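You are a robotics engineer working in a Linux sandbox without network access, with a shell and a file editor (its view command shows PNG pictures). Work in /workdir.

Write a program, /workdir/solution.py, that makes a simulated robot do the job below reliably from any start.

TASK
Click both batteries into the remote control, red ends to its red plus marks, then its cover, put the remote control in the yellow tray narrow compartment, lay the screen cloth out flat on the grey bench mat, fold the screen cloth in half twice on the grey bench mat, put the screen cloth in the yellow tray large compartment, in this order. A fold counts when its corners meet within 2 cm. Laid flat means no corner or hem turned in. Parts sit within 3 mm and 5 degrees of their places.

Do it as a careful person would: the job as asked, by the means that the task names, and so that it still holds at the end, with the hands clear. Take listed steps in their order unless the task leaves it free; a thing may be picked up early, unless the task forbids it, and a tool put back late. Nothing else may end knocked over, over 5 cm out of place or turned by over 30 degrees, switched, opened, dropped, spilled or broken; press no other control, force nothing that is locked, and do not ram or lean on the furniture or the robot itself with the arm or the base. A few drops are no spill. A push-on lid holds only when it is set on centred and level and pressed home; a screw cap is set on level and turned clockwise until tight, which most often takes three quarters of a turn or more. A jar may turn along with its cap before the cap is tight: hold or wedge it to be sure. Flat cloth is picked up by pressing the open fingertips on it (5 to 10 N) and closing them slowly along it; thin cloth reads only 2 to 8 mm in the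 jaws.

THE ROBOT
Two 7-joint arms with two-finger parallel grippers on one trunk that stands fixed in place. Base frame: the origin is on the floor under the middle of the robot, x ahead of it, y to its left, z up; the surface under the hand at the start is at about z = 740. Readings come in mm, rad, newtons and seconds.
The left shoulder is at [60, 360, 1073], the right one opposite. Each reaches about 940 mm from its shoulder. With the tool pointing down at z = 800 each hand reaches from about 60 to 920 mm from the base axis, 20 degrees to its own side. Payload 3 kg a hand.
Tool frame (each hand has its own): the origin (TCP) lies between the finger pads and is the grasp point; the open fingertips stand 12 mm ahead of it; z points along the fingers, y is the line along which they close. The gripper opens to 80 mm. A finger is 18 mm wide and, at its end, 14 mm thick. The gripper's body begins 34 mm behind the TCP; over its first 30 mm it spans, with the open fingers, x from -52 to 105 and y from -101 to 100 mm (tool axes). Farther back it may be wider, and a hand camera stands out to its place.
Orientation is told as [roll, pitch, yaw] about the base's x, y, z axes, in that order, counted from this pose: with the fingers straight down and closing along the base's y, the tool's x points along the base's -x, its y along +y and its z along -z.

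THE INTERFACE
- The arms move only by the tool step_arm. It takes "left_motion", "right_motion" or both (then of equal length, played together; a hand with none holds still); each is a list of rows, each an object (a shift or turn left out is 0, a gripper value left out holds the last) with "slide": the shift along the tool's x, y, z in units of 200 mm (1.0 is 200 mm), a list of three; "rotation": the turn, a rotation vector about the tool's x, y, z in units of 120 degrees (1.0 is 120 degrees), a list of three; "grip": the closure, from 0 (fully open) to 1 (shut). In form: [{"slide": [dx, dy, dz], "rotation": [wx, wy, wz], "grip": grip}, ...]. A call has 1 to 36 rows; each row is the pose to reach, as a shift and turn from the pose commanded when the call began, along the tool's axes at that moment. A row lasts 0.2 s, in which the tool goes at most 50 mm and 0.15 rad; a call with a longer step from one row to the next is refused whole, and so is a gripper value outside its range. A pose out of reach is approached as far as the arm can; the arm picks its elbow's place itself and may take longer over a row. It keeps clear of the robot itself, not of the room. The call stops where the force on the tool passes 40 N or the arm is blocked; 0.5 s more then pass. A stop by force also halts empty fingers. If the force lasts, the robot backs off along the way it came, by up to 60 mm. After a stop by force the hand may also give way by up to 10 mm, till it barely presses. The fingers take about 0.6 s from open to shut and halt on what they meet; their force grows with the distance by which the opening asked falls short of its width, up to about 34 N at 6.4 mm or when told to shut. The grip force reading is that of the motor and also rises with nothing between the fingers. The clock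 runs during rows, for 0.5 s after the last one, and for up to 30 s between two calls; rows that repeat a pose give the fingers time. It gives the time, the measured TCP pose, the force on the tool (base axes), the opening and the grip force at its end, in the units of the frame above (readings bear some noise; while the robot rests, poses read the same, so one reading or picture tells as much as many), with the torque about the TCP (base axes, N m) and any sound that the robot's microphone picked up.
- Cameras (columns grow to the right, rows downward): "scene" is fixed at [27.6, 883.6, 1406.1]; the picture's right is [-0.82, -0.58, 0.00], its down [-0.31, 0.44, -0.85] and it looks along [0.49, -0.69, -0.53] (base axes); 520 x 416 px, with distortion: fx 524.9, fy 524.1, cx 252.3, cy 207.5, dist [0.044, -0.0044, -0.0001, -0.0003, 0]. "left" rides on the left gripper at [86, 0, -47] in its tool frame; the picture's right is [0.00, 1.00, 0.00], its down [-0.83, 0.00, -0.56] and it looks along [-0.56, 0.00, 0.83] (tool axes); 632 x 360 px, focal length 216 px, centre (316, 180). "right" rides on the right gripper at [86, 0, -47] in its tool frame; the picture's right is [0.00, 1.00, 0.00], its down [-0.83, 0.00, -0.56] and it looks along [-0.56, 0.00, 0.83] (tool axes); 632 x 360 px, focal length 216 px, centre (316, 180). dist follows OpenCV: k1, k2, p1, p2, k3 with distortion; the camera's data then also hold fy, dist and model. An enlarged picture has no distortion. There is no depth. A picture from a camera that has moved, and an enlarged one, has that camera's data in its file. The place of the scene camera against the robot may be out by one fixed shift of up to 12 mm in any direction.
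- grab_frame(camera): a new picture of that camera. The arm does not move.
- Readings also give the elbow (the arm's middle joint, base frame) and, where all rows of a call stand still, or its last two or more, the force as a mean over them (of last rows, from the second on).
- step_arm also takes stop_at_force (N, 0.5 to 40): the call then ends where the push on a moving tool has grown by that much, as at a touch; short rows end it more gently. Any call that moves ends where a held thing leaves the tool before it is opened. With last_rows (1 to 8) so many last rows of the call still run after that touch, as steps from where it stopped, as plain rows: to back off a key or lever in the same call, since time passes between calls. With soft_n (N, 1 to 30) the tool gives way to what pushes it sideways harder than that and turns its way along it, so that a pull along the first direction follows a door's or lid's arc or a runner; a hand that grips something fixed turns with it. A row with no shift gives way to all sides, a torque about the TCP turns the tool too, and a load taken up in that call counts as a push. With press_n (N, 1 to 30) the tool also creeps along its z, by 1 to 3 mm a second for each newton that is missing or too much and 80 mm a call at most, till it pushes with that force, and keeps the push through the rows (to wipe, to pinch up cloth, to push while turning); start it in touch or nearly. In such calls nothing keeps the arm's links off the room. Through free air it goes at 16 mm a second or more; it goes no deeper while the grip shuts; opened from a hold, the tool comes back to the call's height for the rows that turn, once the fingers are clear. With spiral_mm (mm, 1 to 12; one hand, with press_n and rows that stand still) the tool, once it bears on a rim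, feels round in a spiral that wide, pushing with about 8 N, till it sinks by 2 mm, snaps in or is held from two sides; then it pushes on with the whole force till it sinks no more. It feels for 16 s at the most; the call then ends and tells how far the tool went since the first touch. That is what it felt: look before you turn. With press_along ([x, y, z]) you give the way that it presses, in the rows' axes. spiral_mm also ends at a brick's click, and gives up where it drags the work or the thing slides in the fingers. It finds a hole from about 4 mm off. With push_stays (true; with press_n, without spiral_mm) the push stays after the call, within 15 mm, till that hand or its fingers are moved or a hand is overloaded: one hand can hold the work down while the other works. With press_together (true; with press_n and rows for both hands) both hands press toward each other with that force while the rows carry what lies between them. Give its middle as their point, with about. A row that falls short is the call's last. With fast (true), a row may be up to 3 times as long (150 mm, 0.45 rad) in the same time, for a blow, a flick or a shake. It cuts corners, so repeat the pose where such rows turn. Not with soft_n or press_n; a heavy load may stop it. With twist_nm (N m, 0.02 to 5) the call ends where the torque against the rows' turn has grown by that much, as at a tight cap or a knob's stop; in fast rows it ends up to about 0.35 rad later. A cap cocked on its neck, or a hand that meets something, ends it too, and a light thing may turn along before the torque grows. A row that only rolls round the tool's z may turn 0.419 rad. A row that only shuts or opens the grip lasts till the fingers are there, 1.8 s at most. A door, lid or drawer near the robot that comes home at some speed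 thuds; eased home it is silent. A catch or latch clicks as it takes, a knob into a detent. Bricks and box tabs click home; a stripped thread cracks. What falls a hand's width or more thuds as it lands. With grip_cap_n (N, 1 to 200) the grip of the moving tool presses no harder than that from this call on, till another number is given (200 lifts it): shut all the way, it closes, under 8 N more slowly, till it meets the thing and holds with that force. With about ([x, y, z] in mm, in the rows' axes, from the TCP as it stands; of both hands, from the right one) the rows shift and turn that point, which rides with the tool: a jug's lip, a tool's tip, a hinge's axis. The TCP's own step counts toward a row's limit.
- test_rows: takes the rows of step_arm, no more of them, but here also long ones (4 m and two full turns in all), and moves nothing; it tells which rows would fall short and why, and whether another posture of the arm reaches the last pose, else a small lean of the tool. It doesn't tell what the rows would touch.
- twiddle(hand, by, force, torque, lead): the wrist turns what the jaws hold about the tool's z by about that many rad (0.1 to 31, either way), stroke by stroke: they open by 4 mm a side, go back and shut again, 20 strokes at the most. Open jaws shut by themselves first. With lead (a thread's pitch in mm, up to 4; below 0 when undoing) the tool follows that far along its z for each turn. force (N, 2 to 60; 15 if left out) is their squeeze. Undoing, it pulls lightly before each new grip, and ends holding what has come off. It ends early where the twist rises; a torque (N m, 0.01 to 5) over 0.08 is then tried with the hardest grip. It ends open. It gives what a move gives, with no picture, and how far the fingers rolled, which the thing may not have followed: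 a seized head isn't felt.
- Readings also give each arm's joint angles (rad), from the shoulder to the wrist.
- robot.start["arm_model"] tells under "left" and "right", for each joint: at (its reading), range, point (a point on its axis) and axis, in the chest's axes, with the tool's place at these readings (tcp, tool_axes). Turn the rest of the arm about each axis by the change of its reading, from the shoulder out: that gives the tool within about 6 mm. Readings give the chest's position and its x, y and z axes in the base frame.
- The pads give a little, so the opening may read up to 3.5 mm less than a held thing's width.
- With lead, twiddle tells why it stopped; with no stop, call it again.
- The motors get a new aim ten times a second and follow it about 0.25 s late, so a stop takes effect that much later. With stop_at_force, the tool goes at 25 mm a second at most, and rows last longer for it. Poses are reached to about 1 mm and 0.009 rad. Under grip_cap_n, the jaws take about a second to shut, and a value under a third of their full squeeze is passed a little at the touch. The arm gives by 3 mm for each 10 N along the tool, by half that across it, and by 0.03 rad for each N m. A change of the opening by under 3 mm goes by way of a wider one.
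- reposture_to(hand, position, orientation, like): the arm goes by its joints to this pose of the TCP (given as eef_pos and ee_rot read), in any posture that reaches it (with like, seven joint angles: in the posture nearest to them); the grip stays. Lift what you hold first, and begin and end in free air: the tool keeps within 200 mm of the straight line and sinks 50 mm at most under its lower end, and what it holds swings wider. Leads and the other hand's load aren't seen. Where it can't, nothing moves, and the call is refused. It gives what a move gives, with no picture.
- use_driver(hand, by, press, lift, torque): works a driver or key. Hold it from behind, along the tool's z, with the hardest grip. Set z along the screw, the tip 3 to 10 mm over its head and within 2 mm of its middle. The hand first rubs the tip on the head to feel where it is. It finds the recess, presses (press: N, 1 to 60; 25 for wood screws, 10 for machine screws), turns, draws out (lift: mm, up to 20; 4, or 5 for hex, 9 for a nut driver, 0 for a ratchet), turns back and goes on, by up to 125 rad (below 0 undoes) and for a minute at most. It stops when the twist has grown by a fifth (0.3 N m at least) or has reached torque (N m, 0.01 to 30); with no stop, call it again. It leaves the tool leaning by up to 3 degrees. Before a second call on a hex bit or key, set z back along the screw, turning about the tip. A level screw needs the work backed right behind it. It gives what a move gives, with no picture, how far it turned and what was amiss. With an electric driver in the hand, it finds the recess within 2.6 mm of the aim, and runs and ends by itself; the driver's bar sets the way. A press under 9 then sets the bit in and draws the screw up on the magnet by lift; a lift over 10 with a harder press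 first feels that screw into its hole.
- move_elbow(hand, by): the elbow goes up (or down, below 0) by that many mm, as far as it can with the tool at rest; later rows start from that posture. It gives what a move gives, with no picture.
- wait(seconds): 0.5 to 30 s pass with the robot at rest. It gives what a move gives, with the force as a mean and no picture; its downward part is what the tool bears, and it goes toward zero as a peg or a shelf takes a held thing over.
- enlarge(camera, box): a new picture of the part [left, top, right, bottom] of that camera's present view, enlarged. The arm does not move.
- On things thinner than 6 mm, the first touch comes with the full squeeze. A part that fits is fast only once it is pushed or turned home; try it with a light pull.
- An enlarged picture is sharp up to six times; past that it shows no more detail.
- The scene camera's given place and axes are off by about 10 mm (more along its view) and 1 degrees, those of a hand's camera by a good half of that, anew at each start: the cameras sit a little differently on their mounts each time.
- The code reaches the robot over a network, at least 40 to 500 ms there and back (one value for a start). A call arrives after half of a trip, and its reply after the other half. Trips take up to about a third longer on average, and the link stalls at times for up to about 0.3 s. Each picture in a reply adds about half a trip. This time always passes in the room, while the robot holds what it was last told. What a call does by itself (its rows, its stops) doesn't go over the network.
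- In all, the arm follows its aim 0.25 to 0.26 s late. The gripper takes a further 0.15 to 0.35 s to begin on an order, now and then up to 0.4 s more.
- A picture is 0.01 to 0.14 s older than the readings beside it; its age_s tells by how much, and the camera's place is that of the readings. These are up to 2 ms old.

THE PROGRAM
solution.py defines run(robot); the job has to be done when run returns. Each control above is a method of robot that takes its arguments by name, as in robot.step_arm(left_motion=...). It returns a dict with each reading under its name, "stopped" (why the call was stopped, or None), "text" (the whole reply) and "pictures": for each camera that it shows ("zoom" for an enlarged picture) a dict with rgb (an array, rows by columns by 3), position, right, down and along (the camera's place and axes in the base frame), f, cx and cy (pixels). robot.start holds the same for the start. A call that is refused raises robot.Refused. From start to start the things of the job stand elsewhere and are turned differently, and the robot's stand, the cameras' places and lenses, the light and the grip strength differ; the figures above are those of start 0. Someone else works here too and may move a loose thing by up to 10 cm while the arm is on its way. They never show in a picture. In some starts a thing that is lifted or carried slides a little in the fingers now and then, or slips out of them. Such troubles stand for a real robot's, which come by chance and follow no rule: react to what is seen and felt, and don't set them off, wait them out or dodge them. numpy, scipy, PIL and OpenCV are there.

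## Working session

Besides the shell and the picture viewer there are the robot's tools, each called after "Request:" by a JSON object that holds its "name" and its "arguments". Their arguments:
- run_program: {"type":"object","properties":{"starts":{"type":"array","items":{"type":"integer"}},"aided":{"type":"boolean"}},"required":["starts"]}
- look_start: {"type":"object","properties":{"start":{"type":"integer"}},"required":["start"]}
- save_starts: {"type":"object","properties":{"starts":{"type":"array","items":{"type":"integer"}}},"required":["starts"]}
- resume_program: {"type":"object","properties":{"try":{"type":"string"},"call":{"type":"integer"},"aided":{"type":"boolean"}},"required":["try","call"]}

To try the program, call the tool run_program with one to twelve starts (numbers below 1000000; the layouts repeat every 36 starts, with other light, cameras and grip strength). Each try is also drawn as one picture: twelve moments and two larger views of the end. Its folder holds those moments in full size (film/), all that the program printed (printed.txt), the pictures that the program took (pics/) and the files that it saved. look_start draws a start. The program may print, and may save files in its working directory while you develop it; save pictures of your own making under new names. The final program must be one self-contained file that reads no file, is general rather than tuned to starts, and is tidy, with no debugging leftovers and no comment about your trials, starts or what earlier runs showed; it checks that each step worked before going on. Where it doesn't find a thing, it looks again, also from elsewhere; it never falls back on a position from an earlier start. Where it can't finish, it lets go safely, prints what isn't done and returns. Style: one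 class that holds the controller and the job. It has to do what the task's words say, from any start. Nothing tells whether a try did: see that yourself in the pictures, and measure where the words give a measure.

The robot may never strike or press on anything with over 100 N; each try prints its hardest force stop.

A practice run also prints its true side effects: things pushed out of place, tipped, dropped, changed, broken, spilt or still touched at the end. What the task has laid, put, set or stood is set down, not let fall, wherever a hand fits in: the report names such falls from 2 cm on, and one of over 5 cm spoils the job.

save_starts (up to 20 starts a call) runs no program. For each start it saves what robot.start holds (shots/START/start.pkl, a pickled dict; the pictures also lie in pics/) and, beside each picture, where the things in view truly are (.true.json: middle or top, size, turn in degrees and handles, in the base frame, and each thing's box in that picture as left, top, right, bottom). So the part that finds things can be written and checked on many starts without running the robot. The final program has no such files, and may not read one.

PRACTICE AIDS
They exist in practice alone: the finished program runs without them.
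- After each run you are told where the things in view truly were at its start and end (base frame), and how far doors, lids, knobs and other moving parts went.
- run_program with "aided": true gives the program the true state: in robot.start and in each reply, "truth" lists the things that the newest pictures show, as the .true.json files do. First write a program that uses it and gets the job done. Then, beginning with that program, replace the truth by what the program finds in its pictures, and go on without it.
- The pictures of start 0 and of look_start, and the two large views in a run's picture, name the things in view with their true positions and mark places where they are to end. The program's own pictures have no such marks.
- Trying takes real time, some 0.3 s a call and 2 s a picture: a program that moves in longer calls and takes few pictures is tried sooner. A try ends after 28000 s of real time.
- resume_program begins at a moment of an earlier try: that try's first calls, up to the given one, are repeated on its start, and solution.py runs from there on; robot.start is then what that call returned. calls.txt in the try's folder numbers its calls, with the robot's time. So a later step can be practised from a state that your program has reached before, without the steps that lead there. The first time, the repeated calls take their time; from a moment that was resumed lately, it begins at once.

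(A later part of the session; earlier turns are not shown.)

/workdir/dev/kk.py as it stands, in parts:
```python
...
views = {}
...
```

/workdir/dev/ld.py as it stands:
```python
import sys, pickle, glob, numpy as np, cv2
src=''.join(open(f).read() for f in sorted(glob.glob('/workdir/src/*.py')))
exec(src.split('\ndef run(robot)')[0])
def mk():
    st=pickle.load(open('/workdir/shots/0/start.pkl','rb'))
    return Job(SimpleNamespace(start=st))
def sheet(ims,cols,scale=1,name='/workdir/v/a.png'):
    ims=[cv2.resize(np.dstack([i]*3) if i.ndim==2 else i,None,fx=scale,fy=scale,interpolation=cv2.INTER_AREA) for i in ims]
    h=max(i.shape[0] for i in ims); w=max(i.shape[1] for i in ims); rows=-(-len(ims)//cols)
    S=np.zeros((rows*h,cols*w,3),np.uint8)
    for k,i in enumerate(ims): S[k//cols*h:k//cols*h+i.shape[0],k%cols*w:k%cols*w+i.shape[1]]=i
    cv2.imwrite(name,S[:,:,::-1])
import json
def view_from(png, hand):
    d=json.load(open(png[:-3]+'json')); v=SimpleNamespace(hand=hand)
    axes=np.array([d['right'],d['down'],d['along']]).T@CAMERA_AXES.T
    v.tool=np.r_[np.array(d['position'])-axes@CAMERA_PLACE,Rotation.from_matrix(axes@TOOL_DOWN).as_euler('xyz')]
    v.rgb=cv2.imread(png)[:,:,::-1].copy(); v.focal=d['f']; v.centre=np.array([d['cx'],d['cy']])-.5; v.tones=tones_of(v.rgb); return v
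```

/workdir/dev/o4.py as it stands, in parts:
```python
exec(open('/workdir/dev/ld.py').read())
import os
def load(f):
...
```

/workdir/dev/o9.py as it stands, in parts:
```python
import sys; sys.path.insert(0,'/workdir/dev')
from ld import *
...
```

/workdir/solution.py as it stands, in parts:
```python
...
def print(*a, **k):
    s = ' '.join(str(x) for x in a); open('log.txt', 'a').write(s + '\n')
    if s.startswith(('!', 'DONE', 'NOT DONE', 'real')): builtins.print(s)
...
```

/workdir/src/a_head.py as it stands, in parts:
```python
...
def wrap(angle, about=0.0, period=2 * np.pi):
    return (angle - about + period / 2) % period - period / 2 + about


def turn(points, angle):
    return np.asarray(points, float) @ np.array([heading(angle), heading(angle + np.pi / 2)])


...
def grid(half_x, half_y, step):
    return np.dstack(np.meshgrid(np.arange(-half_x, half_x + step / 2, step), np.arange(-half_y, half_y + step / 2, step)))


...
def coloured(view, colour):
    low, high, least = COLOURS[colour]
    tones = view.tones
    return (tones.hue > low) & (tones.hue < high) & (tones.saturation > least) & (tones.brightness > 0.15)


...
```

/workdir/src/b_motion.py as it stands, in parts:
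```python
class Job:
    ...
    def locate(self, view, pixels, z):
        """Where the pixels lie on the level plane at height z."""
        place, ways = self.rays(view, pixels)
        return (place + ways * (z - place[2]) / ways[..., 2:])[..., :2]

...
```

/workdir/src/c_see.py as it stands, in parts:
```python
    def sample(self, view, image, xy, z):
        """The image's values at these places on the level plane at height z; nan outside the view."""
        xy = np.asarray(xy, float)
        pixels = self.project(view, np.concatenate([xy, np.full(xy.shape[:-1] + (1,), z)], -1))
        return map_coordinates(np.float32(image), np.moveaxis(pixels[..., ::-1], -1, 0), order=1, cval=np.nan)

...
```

```bash
cd /workdir
for n in 870 899 916 903 963 953 996 983 1014 1027 1079 1069; do echo "== $n v$((n/36%6))"; grep -v -E "lens|board|  mat|rise|930|762|c rim|c laid|  laid|DONE|HARD|pinched \[" runs/052_start$n/log.txt | cut -c1-150 | sed 's/stops so far.*//; s/\] \[\[.*/]/' ; done
```

```text
== 870 v0
 site 26 [475. 120.] -14
  flat 0.403 [211.9 193.4] [ 81. 146.  44. 110.] 0.43
  flat 0.766 [294.8 279.7] [ 9.  7. 44. 78.] 0.81
  flat 0.938 [309.7 308.4] [10. 18.  8.  9.] 1.0
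  pinch 2.4/24 2.7/24
  f1 low [ 22.  21. -18. -28.] [2.6, 2.7]
! strip bottom-top near (6 11) far (3 -4) size [316. 156.]
  skew 3.9 [[166.0, 155.0], [162.0, -0.0], [-154.0, 156.0], [-162.0, 0.0]]
  margin 9.0 middle width 159.7
  pinch 6.3/11 2.8/6
  pinch 6.5/9 1.8/24
  pinch 2.1/23 1.8/24
  f2 low [ 26. -27. -25.  22.] [2.1, 2.3]
! quarter (18 16) (6 12) (3 -1) max 25 size [164. 163.]
  pinch 6.6/12
  pinch 6.5/10
  pinch 6.0/10
  c pinched (4 26) (-11 23) (-14 9) 6.0
  c turned (7 40) (-10 44) (-17 33) 4.1
! tray (-15 41) (-31 40) (-35 28) max 51 size [174. 166.]
== 899 v0
 site 29 [520.  62.] 2
  flat 0.401 [211.5 192.4] [66. 91. 92. 96.] 0.43
  flat 0.741 [295.2 274.8] [57. 91.  9.  3.] 0.79
  flat 0.936 [312.6 305. ] [ 7. 10. 12.  8.] 1.0
  pinch 12.4/23 2.5/26
  f1 low [ 19.  36. -29. -25.] [11.9, 2.5]
! strip bottom-top near (14 6) far (13 8) size [320. 156.]
  skew 4.9 [[164.0, 140.0], [166.0, 0.0], [-150.0, 156.0], [-166.0, -0.0]]
  margin 4.0 middle width 159.6
  pinch 10.8/25 2.1/27
  f2 low [ 32. -17. -19.  35.] [4.1, 2.1]
! quarter (19 2) (0 16) (22 -2) max 28 size [164. 162.]
  pinch 5.2/26
  c pinched (9 3) (-10 16) (14 -1) 5.2
  c turned (-10 20) (-18 39) (10 -4) 3.7
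! tray (-31 20) (-44 35) (6 7) max 56 size [183. 169.]
== 916 v1
 site 27 [495. 110.] -12
  flat 0.402 [211.7 192.8] [ 43.  91.  98. 114.] 0.43
  flat 0.801 [300.2 290.3] [41. 83.  7.  3.] 0.85
  flat 0.953 [314.3 309.3] [ 7.  6. 10.  7.] 1.0
  pinch 2.8/8 3.2/5
  pinch 2.8/10 3.0/8
  pinch 2.8/10 2.6/10
  f1 low [ 21.  23. -22. -25.] [2.7, 2.5]
! strip bottom-top near (6 8) far (4 0) size [316. 156.]
  skew 4.7 [[167.0, 156.0], [163.0, -0.0], [-154.0, 156.0], [-163.0, 0.0]]
  margin 10.5 middle width 159.6
  pinch 8.2/20 2.6/8
  pinch 8.2/20 2.6/10
  pinch 8.2/19 2.6/12
  f2 low [ 21. -24. -25.  20.] [2.0, 2.5]
! quarter (18 9) (9 12) (5 6) max 20 size [162. 161.]
  pinch 8.5/9
  pinch 8.3/8
  pinch 7.6/8
  c pinched (5 16) (-5 18) (-9 13) 7.6
  c turned (10 12) (7 19) (3 17) 3.4
! tray (-3 11) (-7 16) (-6 16) max 17 size [167. 161.]
== 903 v1
 site 27 [522.  90.] 0
  flat 0.399 [210.2 192.4] [ 85.  90. 103.  85.] 0.43
  flat 0.701 [292.9 264.3] [71. 90. 10.  3.] 0.76
  flat 0.899 [311.3 294.4] [ 9. 12. 12.  7.] 0.96
  flat 0.914 [309.9 301.8] [ 9. 12.  4.  3.] 0.98
  flat 0.938 [312.8 305.4] [3. 6. 7. 3.] 0.99
  pinch 11.2/27 2.6/12
  pinch 11.2/27 2.5/13
  pinch 11.2/27 2.7/15
  f1 low [ 24.  24. -36. -27.] [11.0, 2.7]
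! strip bottom-top near (21 4) far (17 26) size [322. 157.]
  skew 1.3 [[158.0, 155.0], [159.0, 0.0], [-151.0, 155.0], [-159.0, -0.0]]
  margin 1.5 middle width 158.3
  pinch 2.2/10 0.2/22 
  pinch 2.0/19 0.2/22 
  pinch 0.2/21 
  pinch 0.2/23 
! quarter (316 -16) (334 7) (15 -7) max 334 size [312. 157.]
  pinch 3.0/29 
  c pinched (305 1) (294 28) (15 -7) 3.0
  c turned (259 -140) (272 -117) (7 -9) 2.8
! tray (306 3) (314 32) (6 1) max 316 size [304. 155.]
== 963 v2
 site 27 [520.  80.] 2
  flat 0.401 [211.2 193. ] [ 53.  96.  80. 102.] 0.42
  flat 0.733 [305.4 274.7] [50. 94.  3.  4.] 0.78
  flat 0.95 [314.6 307.9] [8. 9. 9. 5.] 1.0
  pinch 2.4/30 2.4/39
  f1 low [ 22.  21. -23. -27.] [2.4, 2.4]
! strip bottom-top near (7 11) far (6 4) size [320. 157.]
  skew 6.7 [[171.0, 154.0], [164.0, -0.0], [-153.0, 159.0], [-164.0, 0.0]]
  margin 9.5 middle width 159.4
  pinch 3.2/39 2.9/39
  f2 low [ 32. -36. -44.  39.] [3.2, 2.9]
! quarter (34 8) (34 8) (27 -7) max 35 size [163. 162.]
  pinch 6.8/32
  c pinched (31 4) (30 3) (25 -8) 6.8
  c turned (32 -4) (34 -5) (25 -14) 6.6
! tray (29 0) (33 2) (28 -5) max 33 size [160. 165.]
== 953 v2
 site 26 [492. 168.] -16
  flat 0.405 [212.5 193.2] [ 91. 117. 142. 143.] 0.43
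  flat 0.732 [290.5 286.7] [65. 92. 12.  1.] 0.78
  flat 0.955 [313.7 310.4] [ 2.  7. 12. 10.] 1.0
  pinch 2.3/37 2.6/37
  f1 low [ 18.  24. -23. -25.] [2.3, 2.6]
! strip bottom-top near (5 9) far (6 3) size [320. 157.]
  skew 3.5 [[167.0, 156.0], [163.0, -0.0], [-156.0, 157.0], [-163.0, 0.0]]
  margin 9.5 middle width 160.8
  pinch 3.4/37 2.8/37
  f2 low [ 33. -33. -40.  38.] [3.4, 2.8]
! quarter (39 -9) (37 -7) (31 -15) max 40 size [166. 162.]
  pinch 5.1/36
  c pinched (27 -6) (26 -3) (22 -10) 5.1
  c turned (25 -9) (26 -5) (20 -13) 5.0
! tray (23 -2) (24 4) (21 -5) max 24 size [168. 166.]
== 996 v3
 site 26 [490.  75.] 8
  flat 0.399 [211.2 192.1] [ 81. 115.  58.  85.] 0.43
  flat 0.779 [293.2 287.5] [ 6.  5. 57. 58.] 0.83
  flat 0.95 [312.9 310. ] [ 7. 10.  4.  4.] 1.0
  pinch 2.7/25 2.8/25
  f1 low [ 26.  24. -21. -28.] [2.7, 2.8]
! strip bottom-top near (4 10) far (2 0) size [316. 156.]
  skew 3.6 [[167.0, 154.0], [161.0, 0.0], [-156.0, 157.0], [-161.0, -0.0]]
  margin 9.0 middle width 159.4
  pinch 7.9/24 2.4/11
  pinch 7.9/24 2.4/13
  pinch 7.9/24 2.8/14
  f2 low [ 25. -23. -24.  24.] [2.1, 2.2]
! quarter (25 10) (8 14) (4 5) max 27 size [159. 162.]
  pinch 13.3/25
  c pinched (22 10) (5 15) (1 5) 13.3
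  c turned (25 1) (12 13) (4 7) 6.9
! tray (23 6) (6 15) (1 6) max 23 size [167. 162.]
== 983 v3
 site 25 [490.  85.] 0
  flat 0.401 [211.3 192.6] [ 99.  75. 100.  62.] 0.43
  flat 0.69 [292.3 271.9] [ 5.  5. 98. 60.] 0.73
  flat 0.966 [314.7 313.3] [4. 9. 4. 7.] 1.0
  pinch 2.4/34 2.5/34
  f1 low [ 24.  24. -21. -27.] [2.4, 2.5]
! strip bottom-top near (7 8) far (5 0) size [320. 157.]
  skew 4.6 [[168.0, 155.0], [163.0, 0.0], [-155.0, 158.0], [-163.0, -0.0]]
  margin 11.0 middle width 160.4
  pinch 1.8/29 2.0/34
  f2 low [ 22. -22. -24.  21.] [1.8, 2.0]
! quarter (13 -10) (8 -7) (4 -2) max 17 size [162. 161.]
  pinch 4.0/34
  c pinched (9 -13) (2 -7) (0 2) 4.0
  c turned (0 -17) (-3 -9) (2 2) 4.0
! tray (-4 -8) (-7 -4) (-7 11) max 19 size [169. 161.]
== 1014 v4
 site 25 [470. 120.] -16
  flat 0.402 [211.7 193.1] [ 83. 150.  47. 113.] 0.43
  flat 0.74 [302.3 285.4] [  7.   5.  46. 106.] 0.77
  flat 0.903 [299.8 303.9] [ 9. 27.  7. 10.] 0.95
  flat 0.948 [312.1 310. ] [ 6.  1. 10.  7.] 1.0
  pinch 2.5/23 2.9/10
  pinch 2.5/23 2.8/22
  f1 low [ 19.  25. -23. -26.] [2.3, 2.8]
! strip bottom-top near (5 10) far (4 2) size [319. 157.]
  skew 3.9 [[168.0, 153.0], [162.0, 0.0], [-156.0, 158.0], [-162.0, -0.0]]
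  margin 9.5 middle width 159.6
  pinch 8.8/20 2.4/9
  pinch 8.8/21 2.1/23
  f2 low [ 20. -26. -28.  20.] [2.5, 2.1]
! quarter (10 17) (4 15) (1 8) max 19 size [166. 160.]
  pinch 7.4/17
  c pinched (7 19) (1 18) (-2 10) 7.4
  c turned (18 13) (14 16) (7 10) 6.3
! tray (2 17) (1 20) (-1 11) max 20 size [169. 148.]
== 1027 v4
 site 26 [485.  65.] 10
  flat 0.403 [211.9 193.1] [101. 125.  68.  73.] 0.43
  flat 0.779 [295.8 285.4] [ 2.  7. 67. 57.] 0.83
  flat 0.944 [311.7 308.7] [ 7. 16.  5.  8.] 0.99
  pinch 2.6/40 2.3/40 
  f1 low [ 24.  22. -20. -31.] [2.6, 2.3]
! strip bottom-top near (4 12) far (4 -4) size [319. 156.]
  skew 3.1 [[166.0, 155.0], [163.0, 0.0], [-156.0, 156.0], [-163.0, -0.0]]
  margin 10.5 middle width 159.8
  pinch 2.3/16 2.4/33 
  f2 low [ 31. -23. -25.  44.] [2.0, 2.4]
! quarter (7 16) (6 10) (28 -5) max 30 size [163. 154.]
  pinch 12.6/25 
  c pinched (-1 11) (-2 4) (19 -9) 12.6
  c turned (-8 38) (1 23) (11 -1) 5.5
! tray (-41 31) (-16 21) (4 8) max 52 size [170. 163.]
== 1079 v5
 site 29 [520.  70.] 2
  flat 0.401 [211.5 192.5] [ 70.  82. 101.  93.] 0.43
  flat 0.755 [299.7 276.7] [62. 84.  8.  4.] 0.81
  flat 0.886 [311.5 291.5] [24. 10. 22. 18.] 0.94
  flat 0.904 [309.4 300.7] [24.  8.  2.  6.] 0.96
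  flat 0.94 [312.4 306.4] [4. 5. 8. 3.] 0.99
  pinch 2.8/31 2.6/34
  f1 low [ 20.  24. -36. -26.] [2.8, 2.6]
! strip bottom-top near (15 5) far (14 16) size [321. 157.]
  skew 6.4 [[167.0, 147.0], [161.0, 0.0], [-151.0, 157.0], [-161.0, -0.0]]
  margin 4.5 middle width 159.5
  pinch 2.6/34 1.3/34
  f2 low [22. -9. -5. 25.] [2.4, 0.0]
! quarter (84 -65) (30 62) (-15 6) max 138 size [185. 168.]
  pinch 11.6/25
  c pinched (105 -71) (37 62) (-15 6) 11.6
  c turned (57 -103) (65 43) (-12 14) 3.8
! tray (78 -80) (-37 45) (-8 22) max 170 size [226. 179.]
== 1069 v5
 site 27 [495.  85.] 6
  flat 0.401 [211.4 192.2] [102.  70. 128.  80.] 0.43
  flat 0.734 [301.5 269.9] [94. 69. 10.  7.] 0.78
  flat 0.933 [312.4 305.3] [17.  9. 25. 19.] 0.99
  pinch 2.8/9 3.1/12
  pinch 2.6/12 2.6/13
  pinch 2.7/14 2.7/13
  f1 low [ 19.  19. -13. -26.] [2.7, 2.7]
! strip bottom-top near (5 9) far (4 0) size [314. 154.]
  skew 5.1 [[165.0, 151.0], [163.0, -0.0], [-151.0, 154.0], [-163.0, 0.0]]
  margin 10.5 middle width 158.7
  pinch 3.5/29 2.4/13
  pinch 3.5/29 2.3/15
  f2 low [ 19. -21. -22.  24.] [2.2, 2.3]
! quarter (32 31) (28 37) (5 17) max 46 size [165. 165.]
  pinch 3.7/29
  c pinched (30 32) (26 38) (3 17) 3.7
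  c turned (34 20) (38 28) (9 17) 3.6
! tray (9 41) (22 46) (2 20) max 51 size [180. 161.]
```

```bash
cd /workdir && grep -h HARD runs/052_start903/log.txt runs/052_start1027/log.txt | cut -c1-1500 | head -3
```

```text
  HARD 112 {'left_motion': 5, 'right_motion': 5, 'press_n': 7} [[520.8, 179.7, 754.4], [-1.5, 0.6, 6.3], 49.7, [523.2, 12.1, 752.2], [-1.0, -0.8, 7.8], 49.5] time_s: 199.0 | left_eef_pos: [521.9, 179.4, 754.5] | left_ee_rot: [-0.004, 0.004, -1.548] | left_wrist_force: [-0.6, -0.2, 1.5] | left_mean force: [-0.42, 0.58, 6.8] | left_moment: [-0.02, 0.01, 0.01] | left_opening: 25.2 | left_grip_force: 1.4 | left_joint angles: [-0.134, 0.571, 0.412, 2.321, -0.661, 0.365, -0.7] | left_elbow: [295.5, 359.7, 1297.8] | right_eef_pos: [522.9, 12.0, 752.2] | right_ee_rot: [0.0, 0.0, 1.59] | right_wrist_force: [0.2, -0.4, 2.4] | right_mean force: [0.1, -0.41, 7.15] | right_moment: [0.02, -0.01, 0.02] | right_opening: 25.8 | right_grip_force: 0.1 | right_joint angles: [0.387, 0.705, 0.269, 1.993, -0.374, 0.49, -0.661] | right_elbow: [297.3, -237.0, 1261.6] | left joints allow a turn about the tool's z of: [3.316, -3.665] | right joints allow a turn about the tool's z of: [3.491, -3.316] | chest position: [-0.0, 0.0, 1073.0] | chest axes: [[1.0, 0.0, 0.0], [0.0, 1.0, 0.0], [0.0, 0.0, 1.0]] | stops so far: 1, the hardest at 40 N | stopped in row 3 (right hand): the force on the tool passed its limit at 40 N (the readings are from after the stop); the commanded pose is now the measured one
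  HARD 119 {'right_motion': 6, 'press_n': 11} [[522.3, 179.1, 754.1], [-2.1, 1.5, 7.4], 2.0, [524.6, 13.9, 752.2], [-0.9, -2.0, 9.9], 58.0] time_s: 215.3 | left_eef_pos: [522.3, 179.0, 754.5] | left_ee_rot: [0.002, 0.002, -1.551] | left_wrist_force: [0.4, 0.5, 0.7] | left_moment: [0.0, -0.04, 0.0] | left_opening: 2.0 | left_grip_force: 17.6 | left_joint angles: [-0.131, 0.571, 0.41, 2.321, -0.665, 0.36, -0.7] | left_elbow: [299.1, 358.4, 1299.2] | right_eef_pos: [524.8, 14.1, 752.2] | right_ee_rot: [0.0, 0.0, 1.59] | right_wrist_force: [-0.6, 0.2, 0.6] | right_moment: [-0.03, 0.03, 0.01] | right_opening: 49.7 | right_grip_force: 0.1 | right_joint angles: [0.389, 0.71, 0.271, 1.983, -0.375, 0.496, -0.661] | right_elbow: [298.6, -238.8, 1262.4] | right joints allow a turn about the tool's z of: [3.491, -3.316] | chest position: [-0.0, 0.0, 1073.0] | chest axes: [[1.0, 0.0, 0.0], [0.0, 1.0, 0.0], [0.0, 0.0, 1.0]] | stops so far: 2, the hardest at 40 N | stopped in row 1 (right hand): the force on the tool passed its limit at 40 N (the readings are from after the stop); the commanded pose is now the measured one
  HARD 123 {'right_motion': 4, 'press_n': 15, 'grip_cap_n': 30} [[522.3, 179.2, 754.5], [0.8, -0.6, 1.3], 2.0, [523.0, 15.4, 756.7], [-0.1, -0.2, 0.6], 66.3] time_s: 222.0 | left_eef_pos: [522.3, 179.1, 754.5] | left_ee_rot: [0.002, 0.002, -1.551] | left_wrist_force: [0.3, -0.3, 0.3] | left_mean force: [-0.02, -0.35, 0.58] | left_moment: [0.0, 0.0, -0.01] | left_opening: 2.0 | left_grip_force: 18.8 | left_joint angles: [-0.131, 0.571, 0.41, 2.321, -0.665, 0.36, -0.7] | left_elbow: [299.1, 358.4, 1299.2] | right_eef_pos: [524.8, 14.9, 752.3] | right_ee_rot: [0.0, 0.0, 1.59] | right_wrist_force: [-1.2, -0.8, 1.7] | right_mean force: [-1.76, -1.93, 8.52] | right_moment: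 [0.01, -0.04, -0.02] | right_opening: 66.3 | right_grip_force: 0.1 | right_joint angles: [0.389, 0.712, 0.272, 1.981, -0.377, 0.497, -0.658] | right_elbow: [300.8, -238.7, 1260.5] | right joints allow a turn about the tool's z of: [3.491, -3.316] | chest position: [-0.0, 0.0, 1073.0] | chest axes: [[1.0, 0.0, 0.0], [0.0, 1.0, 0.0], [0.0, 0.0, 1.0]] | stops so far: 3, the hardest at 40 N | stopped in row 4 (right hand): the force on the tool passed its limit at 40 N (the readings are from after the stop); the commanded pose is now the measured one
```

```bash
cd /workdir && cat > /tmp/b.py <<'E'
import sys; sys.path.insert(0,'/workdir/dev')
exec(open('/workdir/dev/ld.py').read())
run,tag=sys.argv[1],sys.argv[2]; half=int(sys.argv[3]); ims=[]
for n in sys.argv[4:]:
    v=pickle.load(open(f'/workdir/runs/{run}_start{n}/views.pkl','rb'))
    if tag not in v: continue
    c,K,lens=v[tag]; j=mk(); j.lens=lens
    st=half/200; yaw=wrap(c.yaw,0,np.pi/2)
    g=grid(half,half,st)[::-1,::-1].transpose(1,0,2)
    P=c.centre+turn(g,yaw)
    im=np.dstack([np.nan_to_num(j.sample(c.view,c.view.rgb[...,k],P,c.z)) for k in range(3)])
    m=np.median(im[150:250,150:250,0]); im=np.uint8(np.clip((im-0.45*m)*200/(0.55*m),0,255)) if 0 else np.uint8(np.clip(im*200/m,0,255)); im=im.copy()
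    for i,k in enumerate(K):
        l=turn(k-c.centre,-yaw); p=(int(200-l[1]/st),int(200-l[0]/st)); cv2.circle(im,p,2,(0,0,255),-1); cv2.putText(im,str(i),(p[0]+3,p[1]-3),0,0.4,(255,255,255),1)
    cv2.putText(im,n,(3,14),0,0.5,(255,255,0),1); ims.append(im)
sheet(ims,4)
E
python3 /tmp/b.py 052 flat 200 899 903 1079 1069 870 916 983 1027
```

```text
(no output)
```

View /workdir/v/a.png

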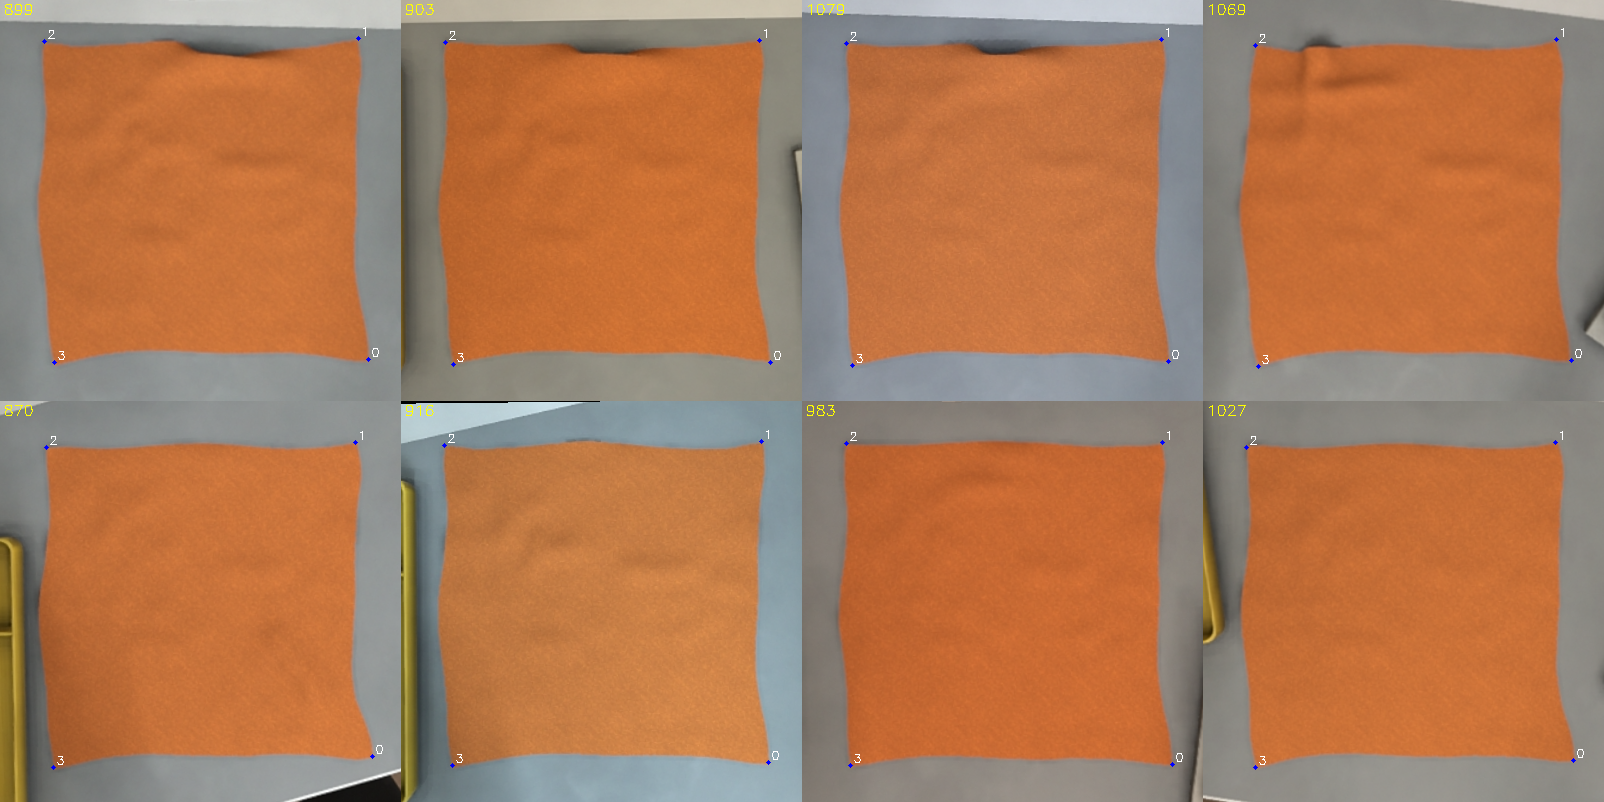

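```bash
cd /workdir
cp /tmp/b.py dev/rect.py
cat > /tmp/c.py <<'E'
import sys; exec(open('/workdir/dev/ld.py').read())
run=sys.argv[1]; ims=[]
for n in sys.argv[2:]:
    v=pickle.load(open(f'/workdir/runs/{run}_start{n}/views.pkl','rb')); j=mk(); j.lens=v['flat'][2]; out=[]
    for k in ('1low','2low'):
        for view in v.get(k,[]):
            m=np.uint8(coloured(view,'orange')); cs,_=cv2.findContours(m,cv2.RETR_EXTERNAL,cv2.CHAIN_APPROX_NONE)
            px=np.vstack([c[:,0] for c in cs if len(c)>200]); P=turn(j.locate(view,px,742)-view.tool[:2],-view.tool[5])
            sgn=1 if (k=='1low' and view.hand=='left') else -1
            P=P[np.abs(P[:,0])<70]
            t=[P[(P@np.array([sgn*.6,s])).argmax()] for s in (1,-1)]
            out.append('%s %s (%d %d)(%d %d) d=%+d'%(k[0],view.hand[0],*t[0],*t[1],np.linalg.norm(t[0])-np.linalg.norm(t[1])))
            if k=='2low': ims.append(view.rgb[120:])
    print(n,' | '.join(out))
sheet(ims,2)
E
python3 /tmp/c.py 052 870 916 996 983 1014 1027; grep -h quarter runs/052_start{870,916,996,983,1014,1027}/log.txt
```

```text
870 1 l (21 141)(16 -133) d=+8 | 1 r (-17 130)(-18 -135) d=-4 | 2 l (-9 145)(7 -167) d=-21 | 2 r (14 139)(8 -132) d=+7
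916 1 l (22 137)(19 -135) d=+3 | 1 r (-15 131)(-20 -134) d=-4 | 2 l (-7 140)(4 -154) d=-13 | 2 r (10 141)(8 -135) d=+6
996 1 l (16 134)(12 -131) d=+3 | 1 r (-18 130)(-24 -132) d=-3 | 2 l (-4 141)(13 -158) d=-17 | 2 r (8 140)(9 -132) d=+7
983 1 l (22 136)(15 -134) d=+3 | 1 r (-16 133)(-22 -135) d=-2 | 2 l (8 151)(5 -143) d=+8 | 2 r (21 142)(-1 -136) d=+7
1014 1 l (21 141)(16 -133) d=+7 | 1 r (-19 128)(-20 -132) d=-4 | 2 l (-5 150)(3 -157) d=-6 | 2 r (9 141)(13 -133) d=+7
1027 1 l (21 139)(14 -131) d=+8 | 1 r (-19 127)(-21 -133) d=-6 | 2 l (-10 139)(10 -152) d=-12 | 2 r (-4 129)(6 -134) d=-5
! quarter (18 16) (6 12) (3 -1) max 25 size [164. 163.]
! quarter (18 9) (9 12) (5 6) max 20 size [162. 161.]
! quarter (25 10) (8 14) (4 5) max 27 size [159. 162.]
! quarter (13 -10) (8 -7) (4 -2) max 17 size [162. 161.]
! quarter (10 17) (4 15) (1 8) max 19 size [166. 160.]
! quarter (7 16) (6 10) (28 -5) max 30 size [163. 154.]
```

View /workdir/v/a.png

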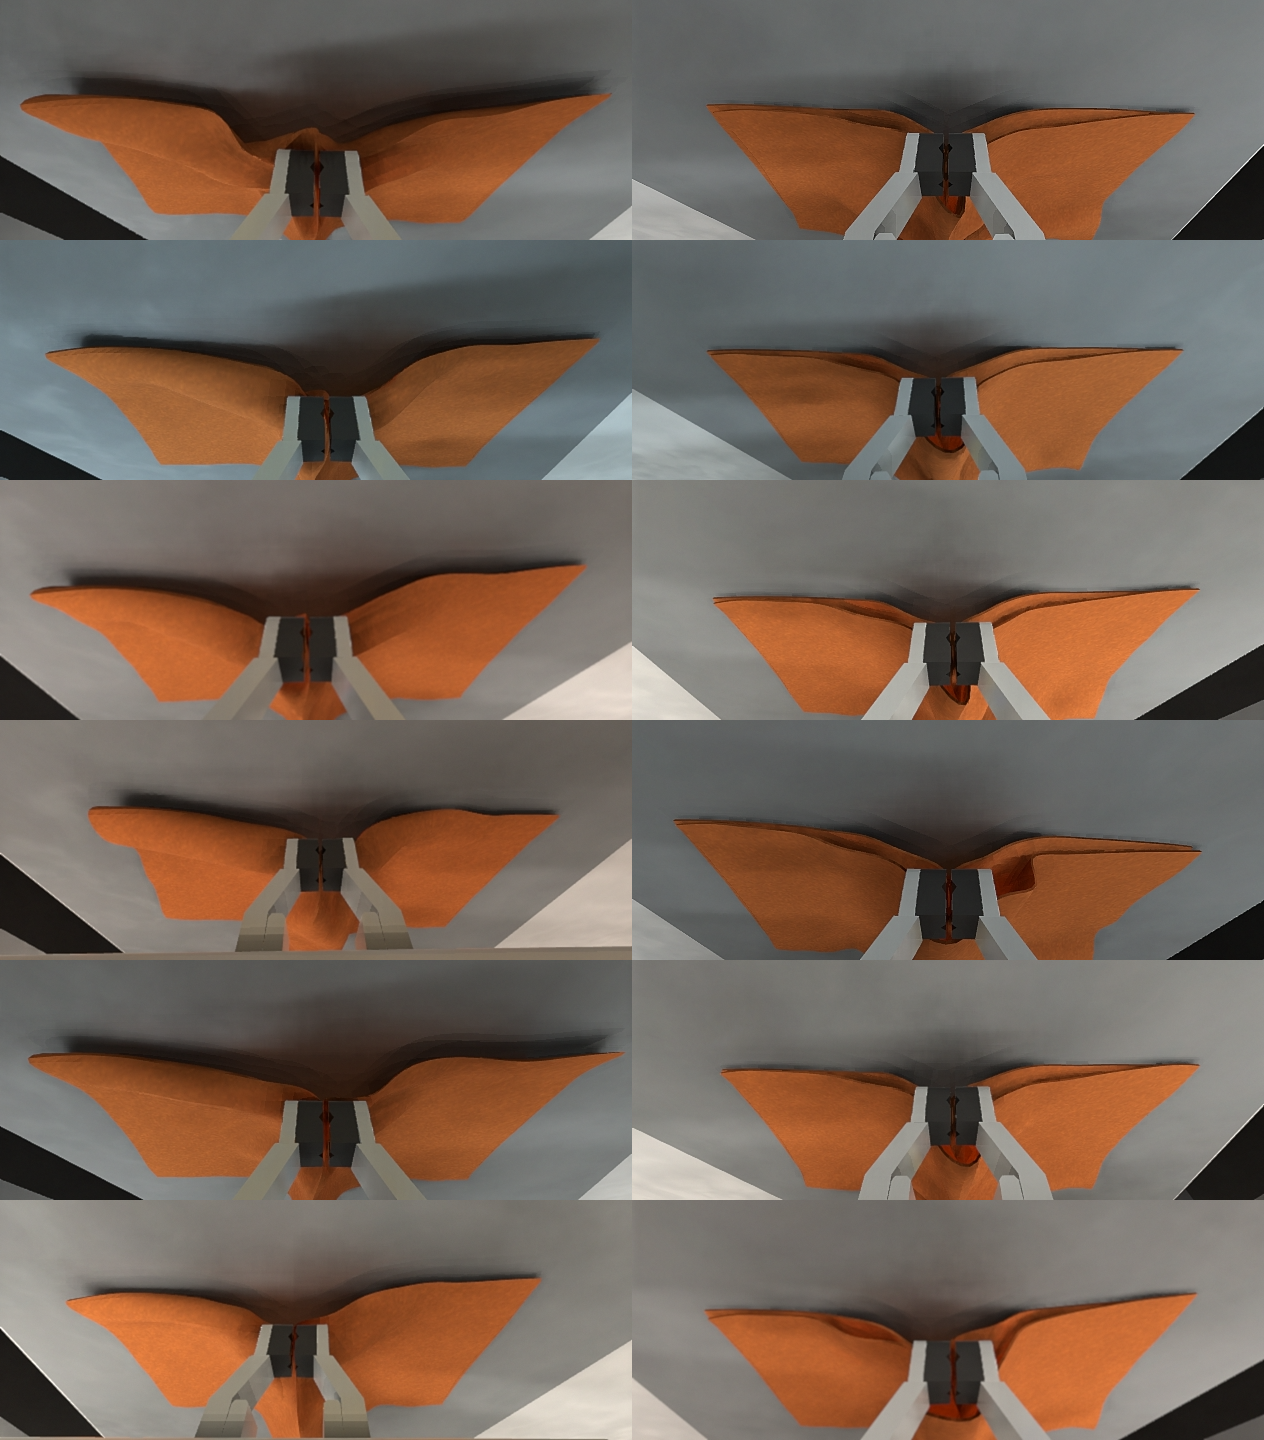

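```bash
cd /workdir && python3 - <<'E'
exec(open('/workdir/dev/ld.py').read())
ims=[]
for n in (870,916,963,953,996,983,1014,1027,1069):
    f=sorted(glob.glob(f'/workdir/runs/052_start{n}/pics/*zoom.png'))
    im=cv2.imread(f[-5])[:,:,::-1].copy(); cv2.putText(im,str(n),(3,20),0,0.7,(255,255,0),2); ims.append(im)
print(ims[0].shape); sheet(ims,3,0.8)
E
```

```text
(360, 632, 3)
```

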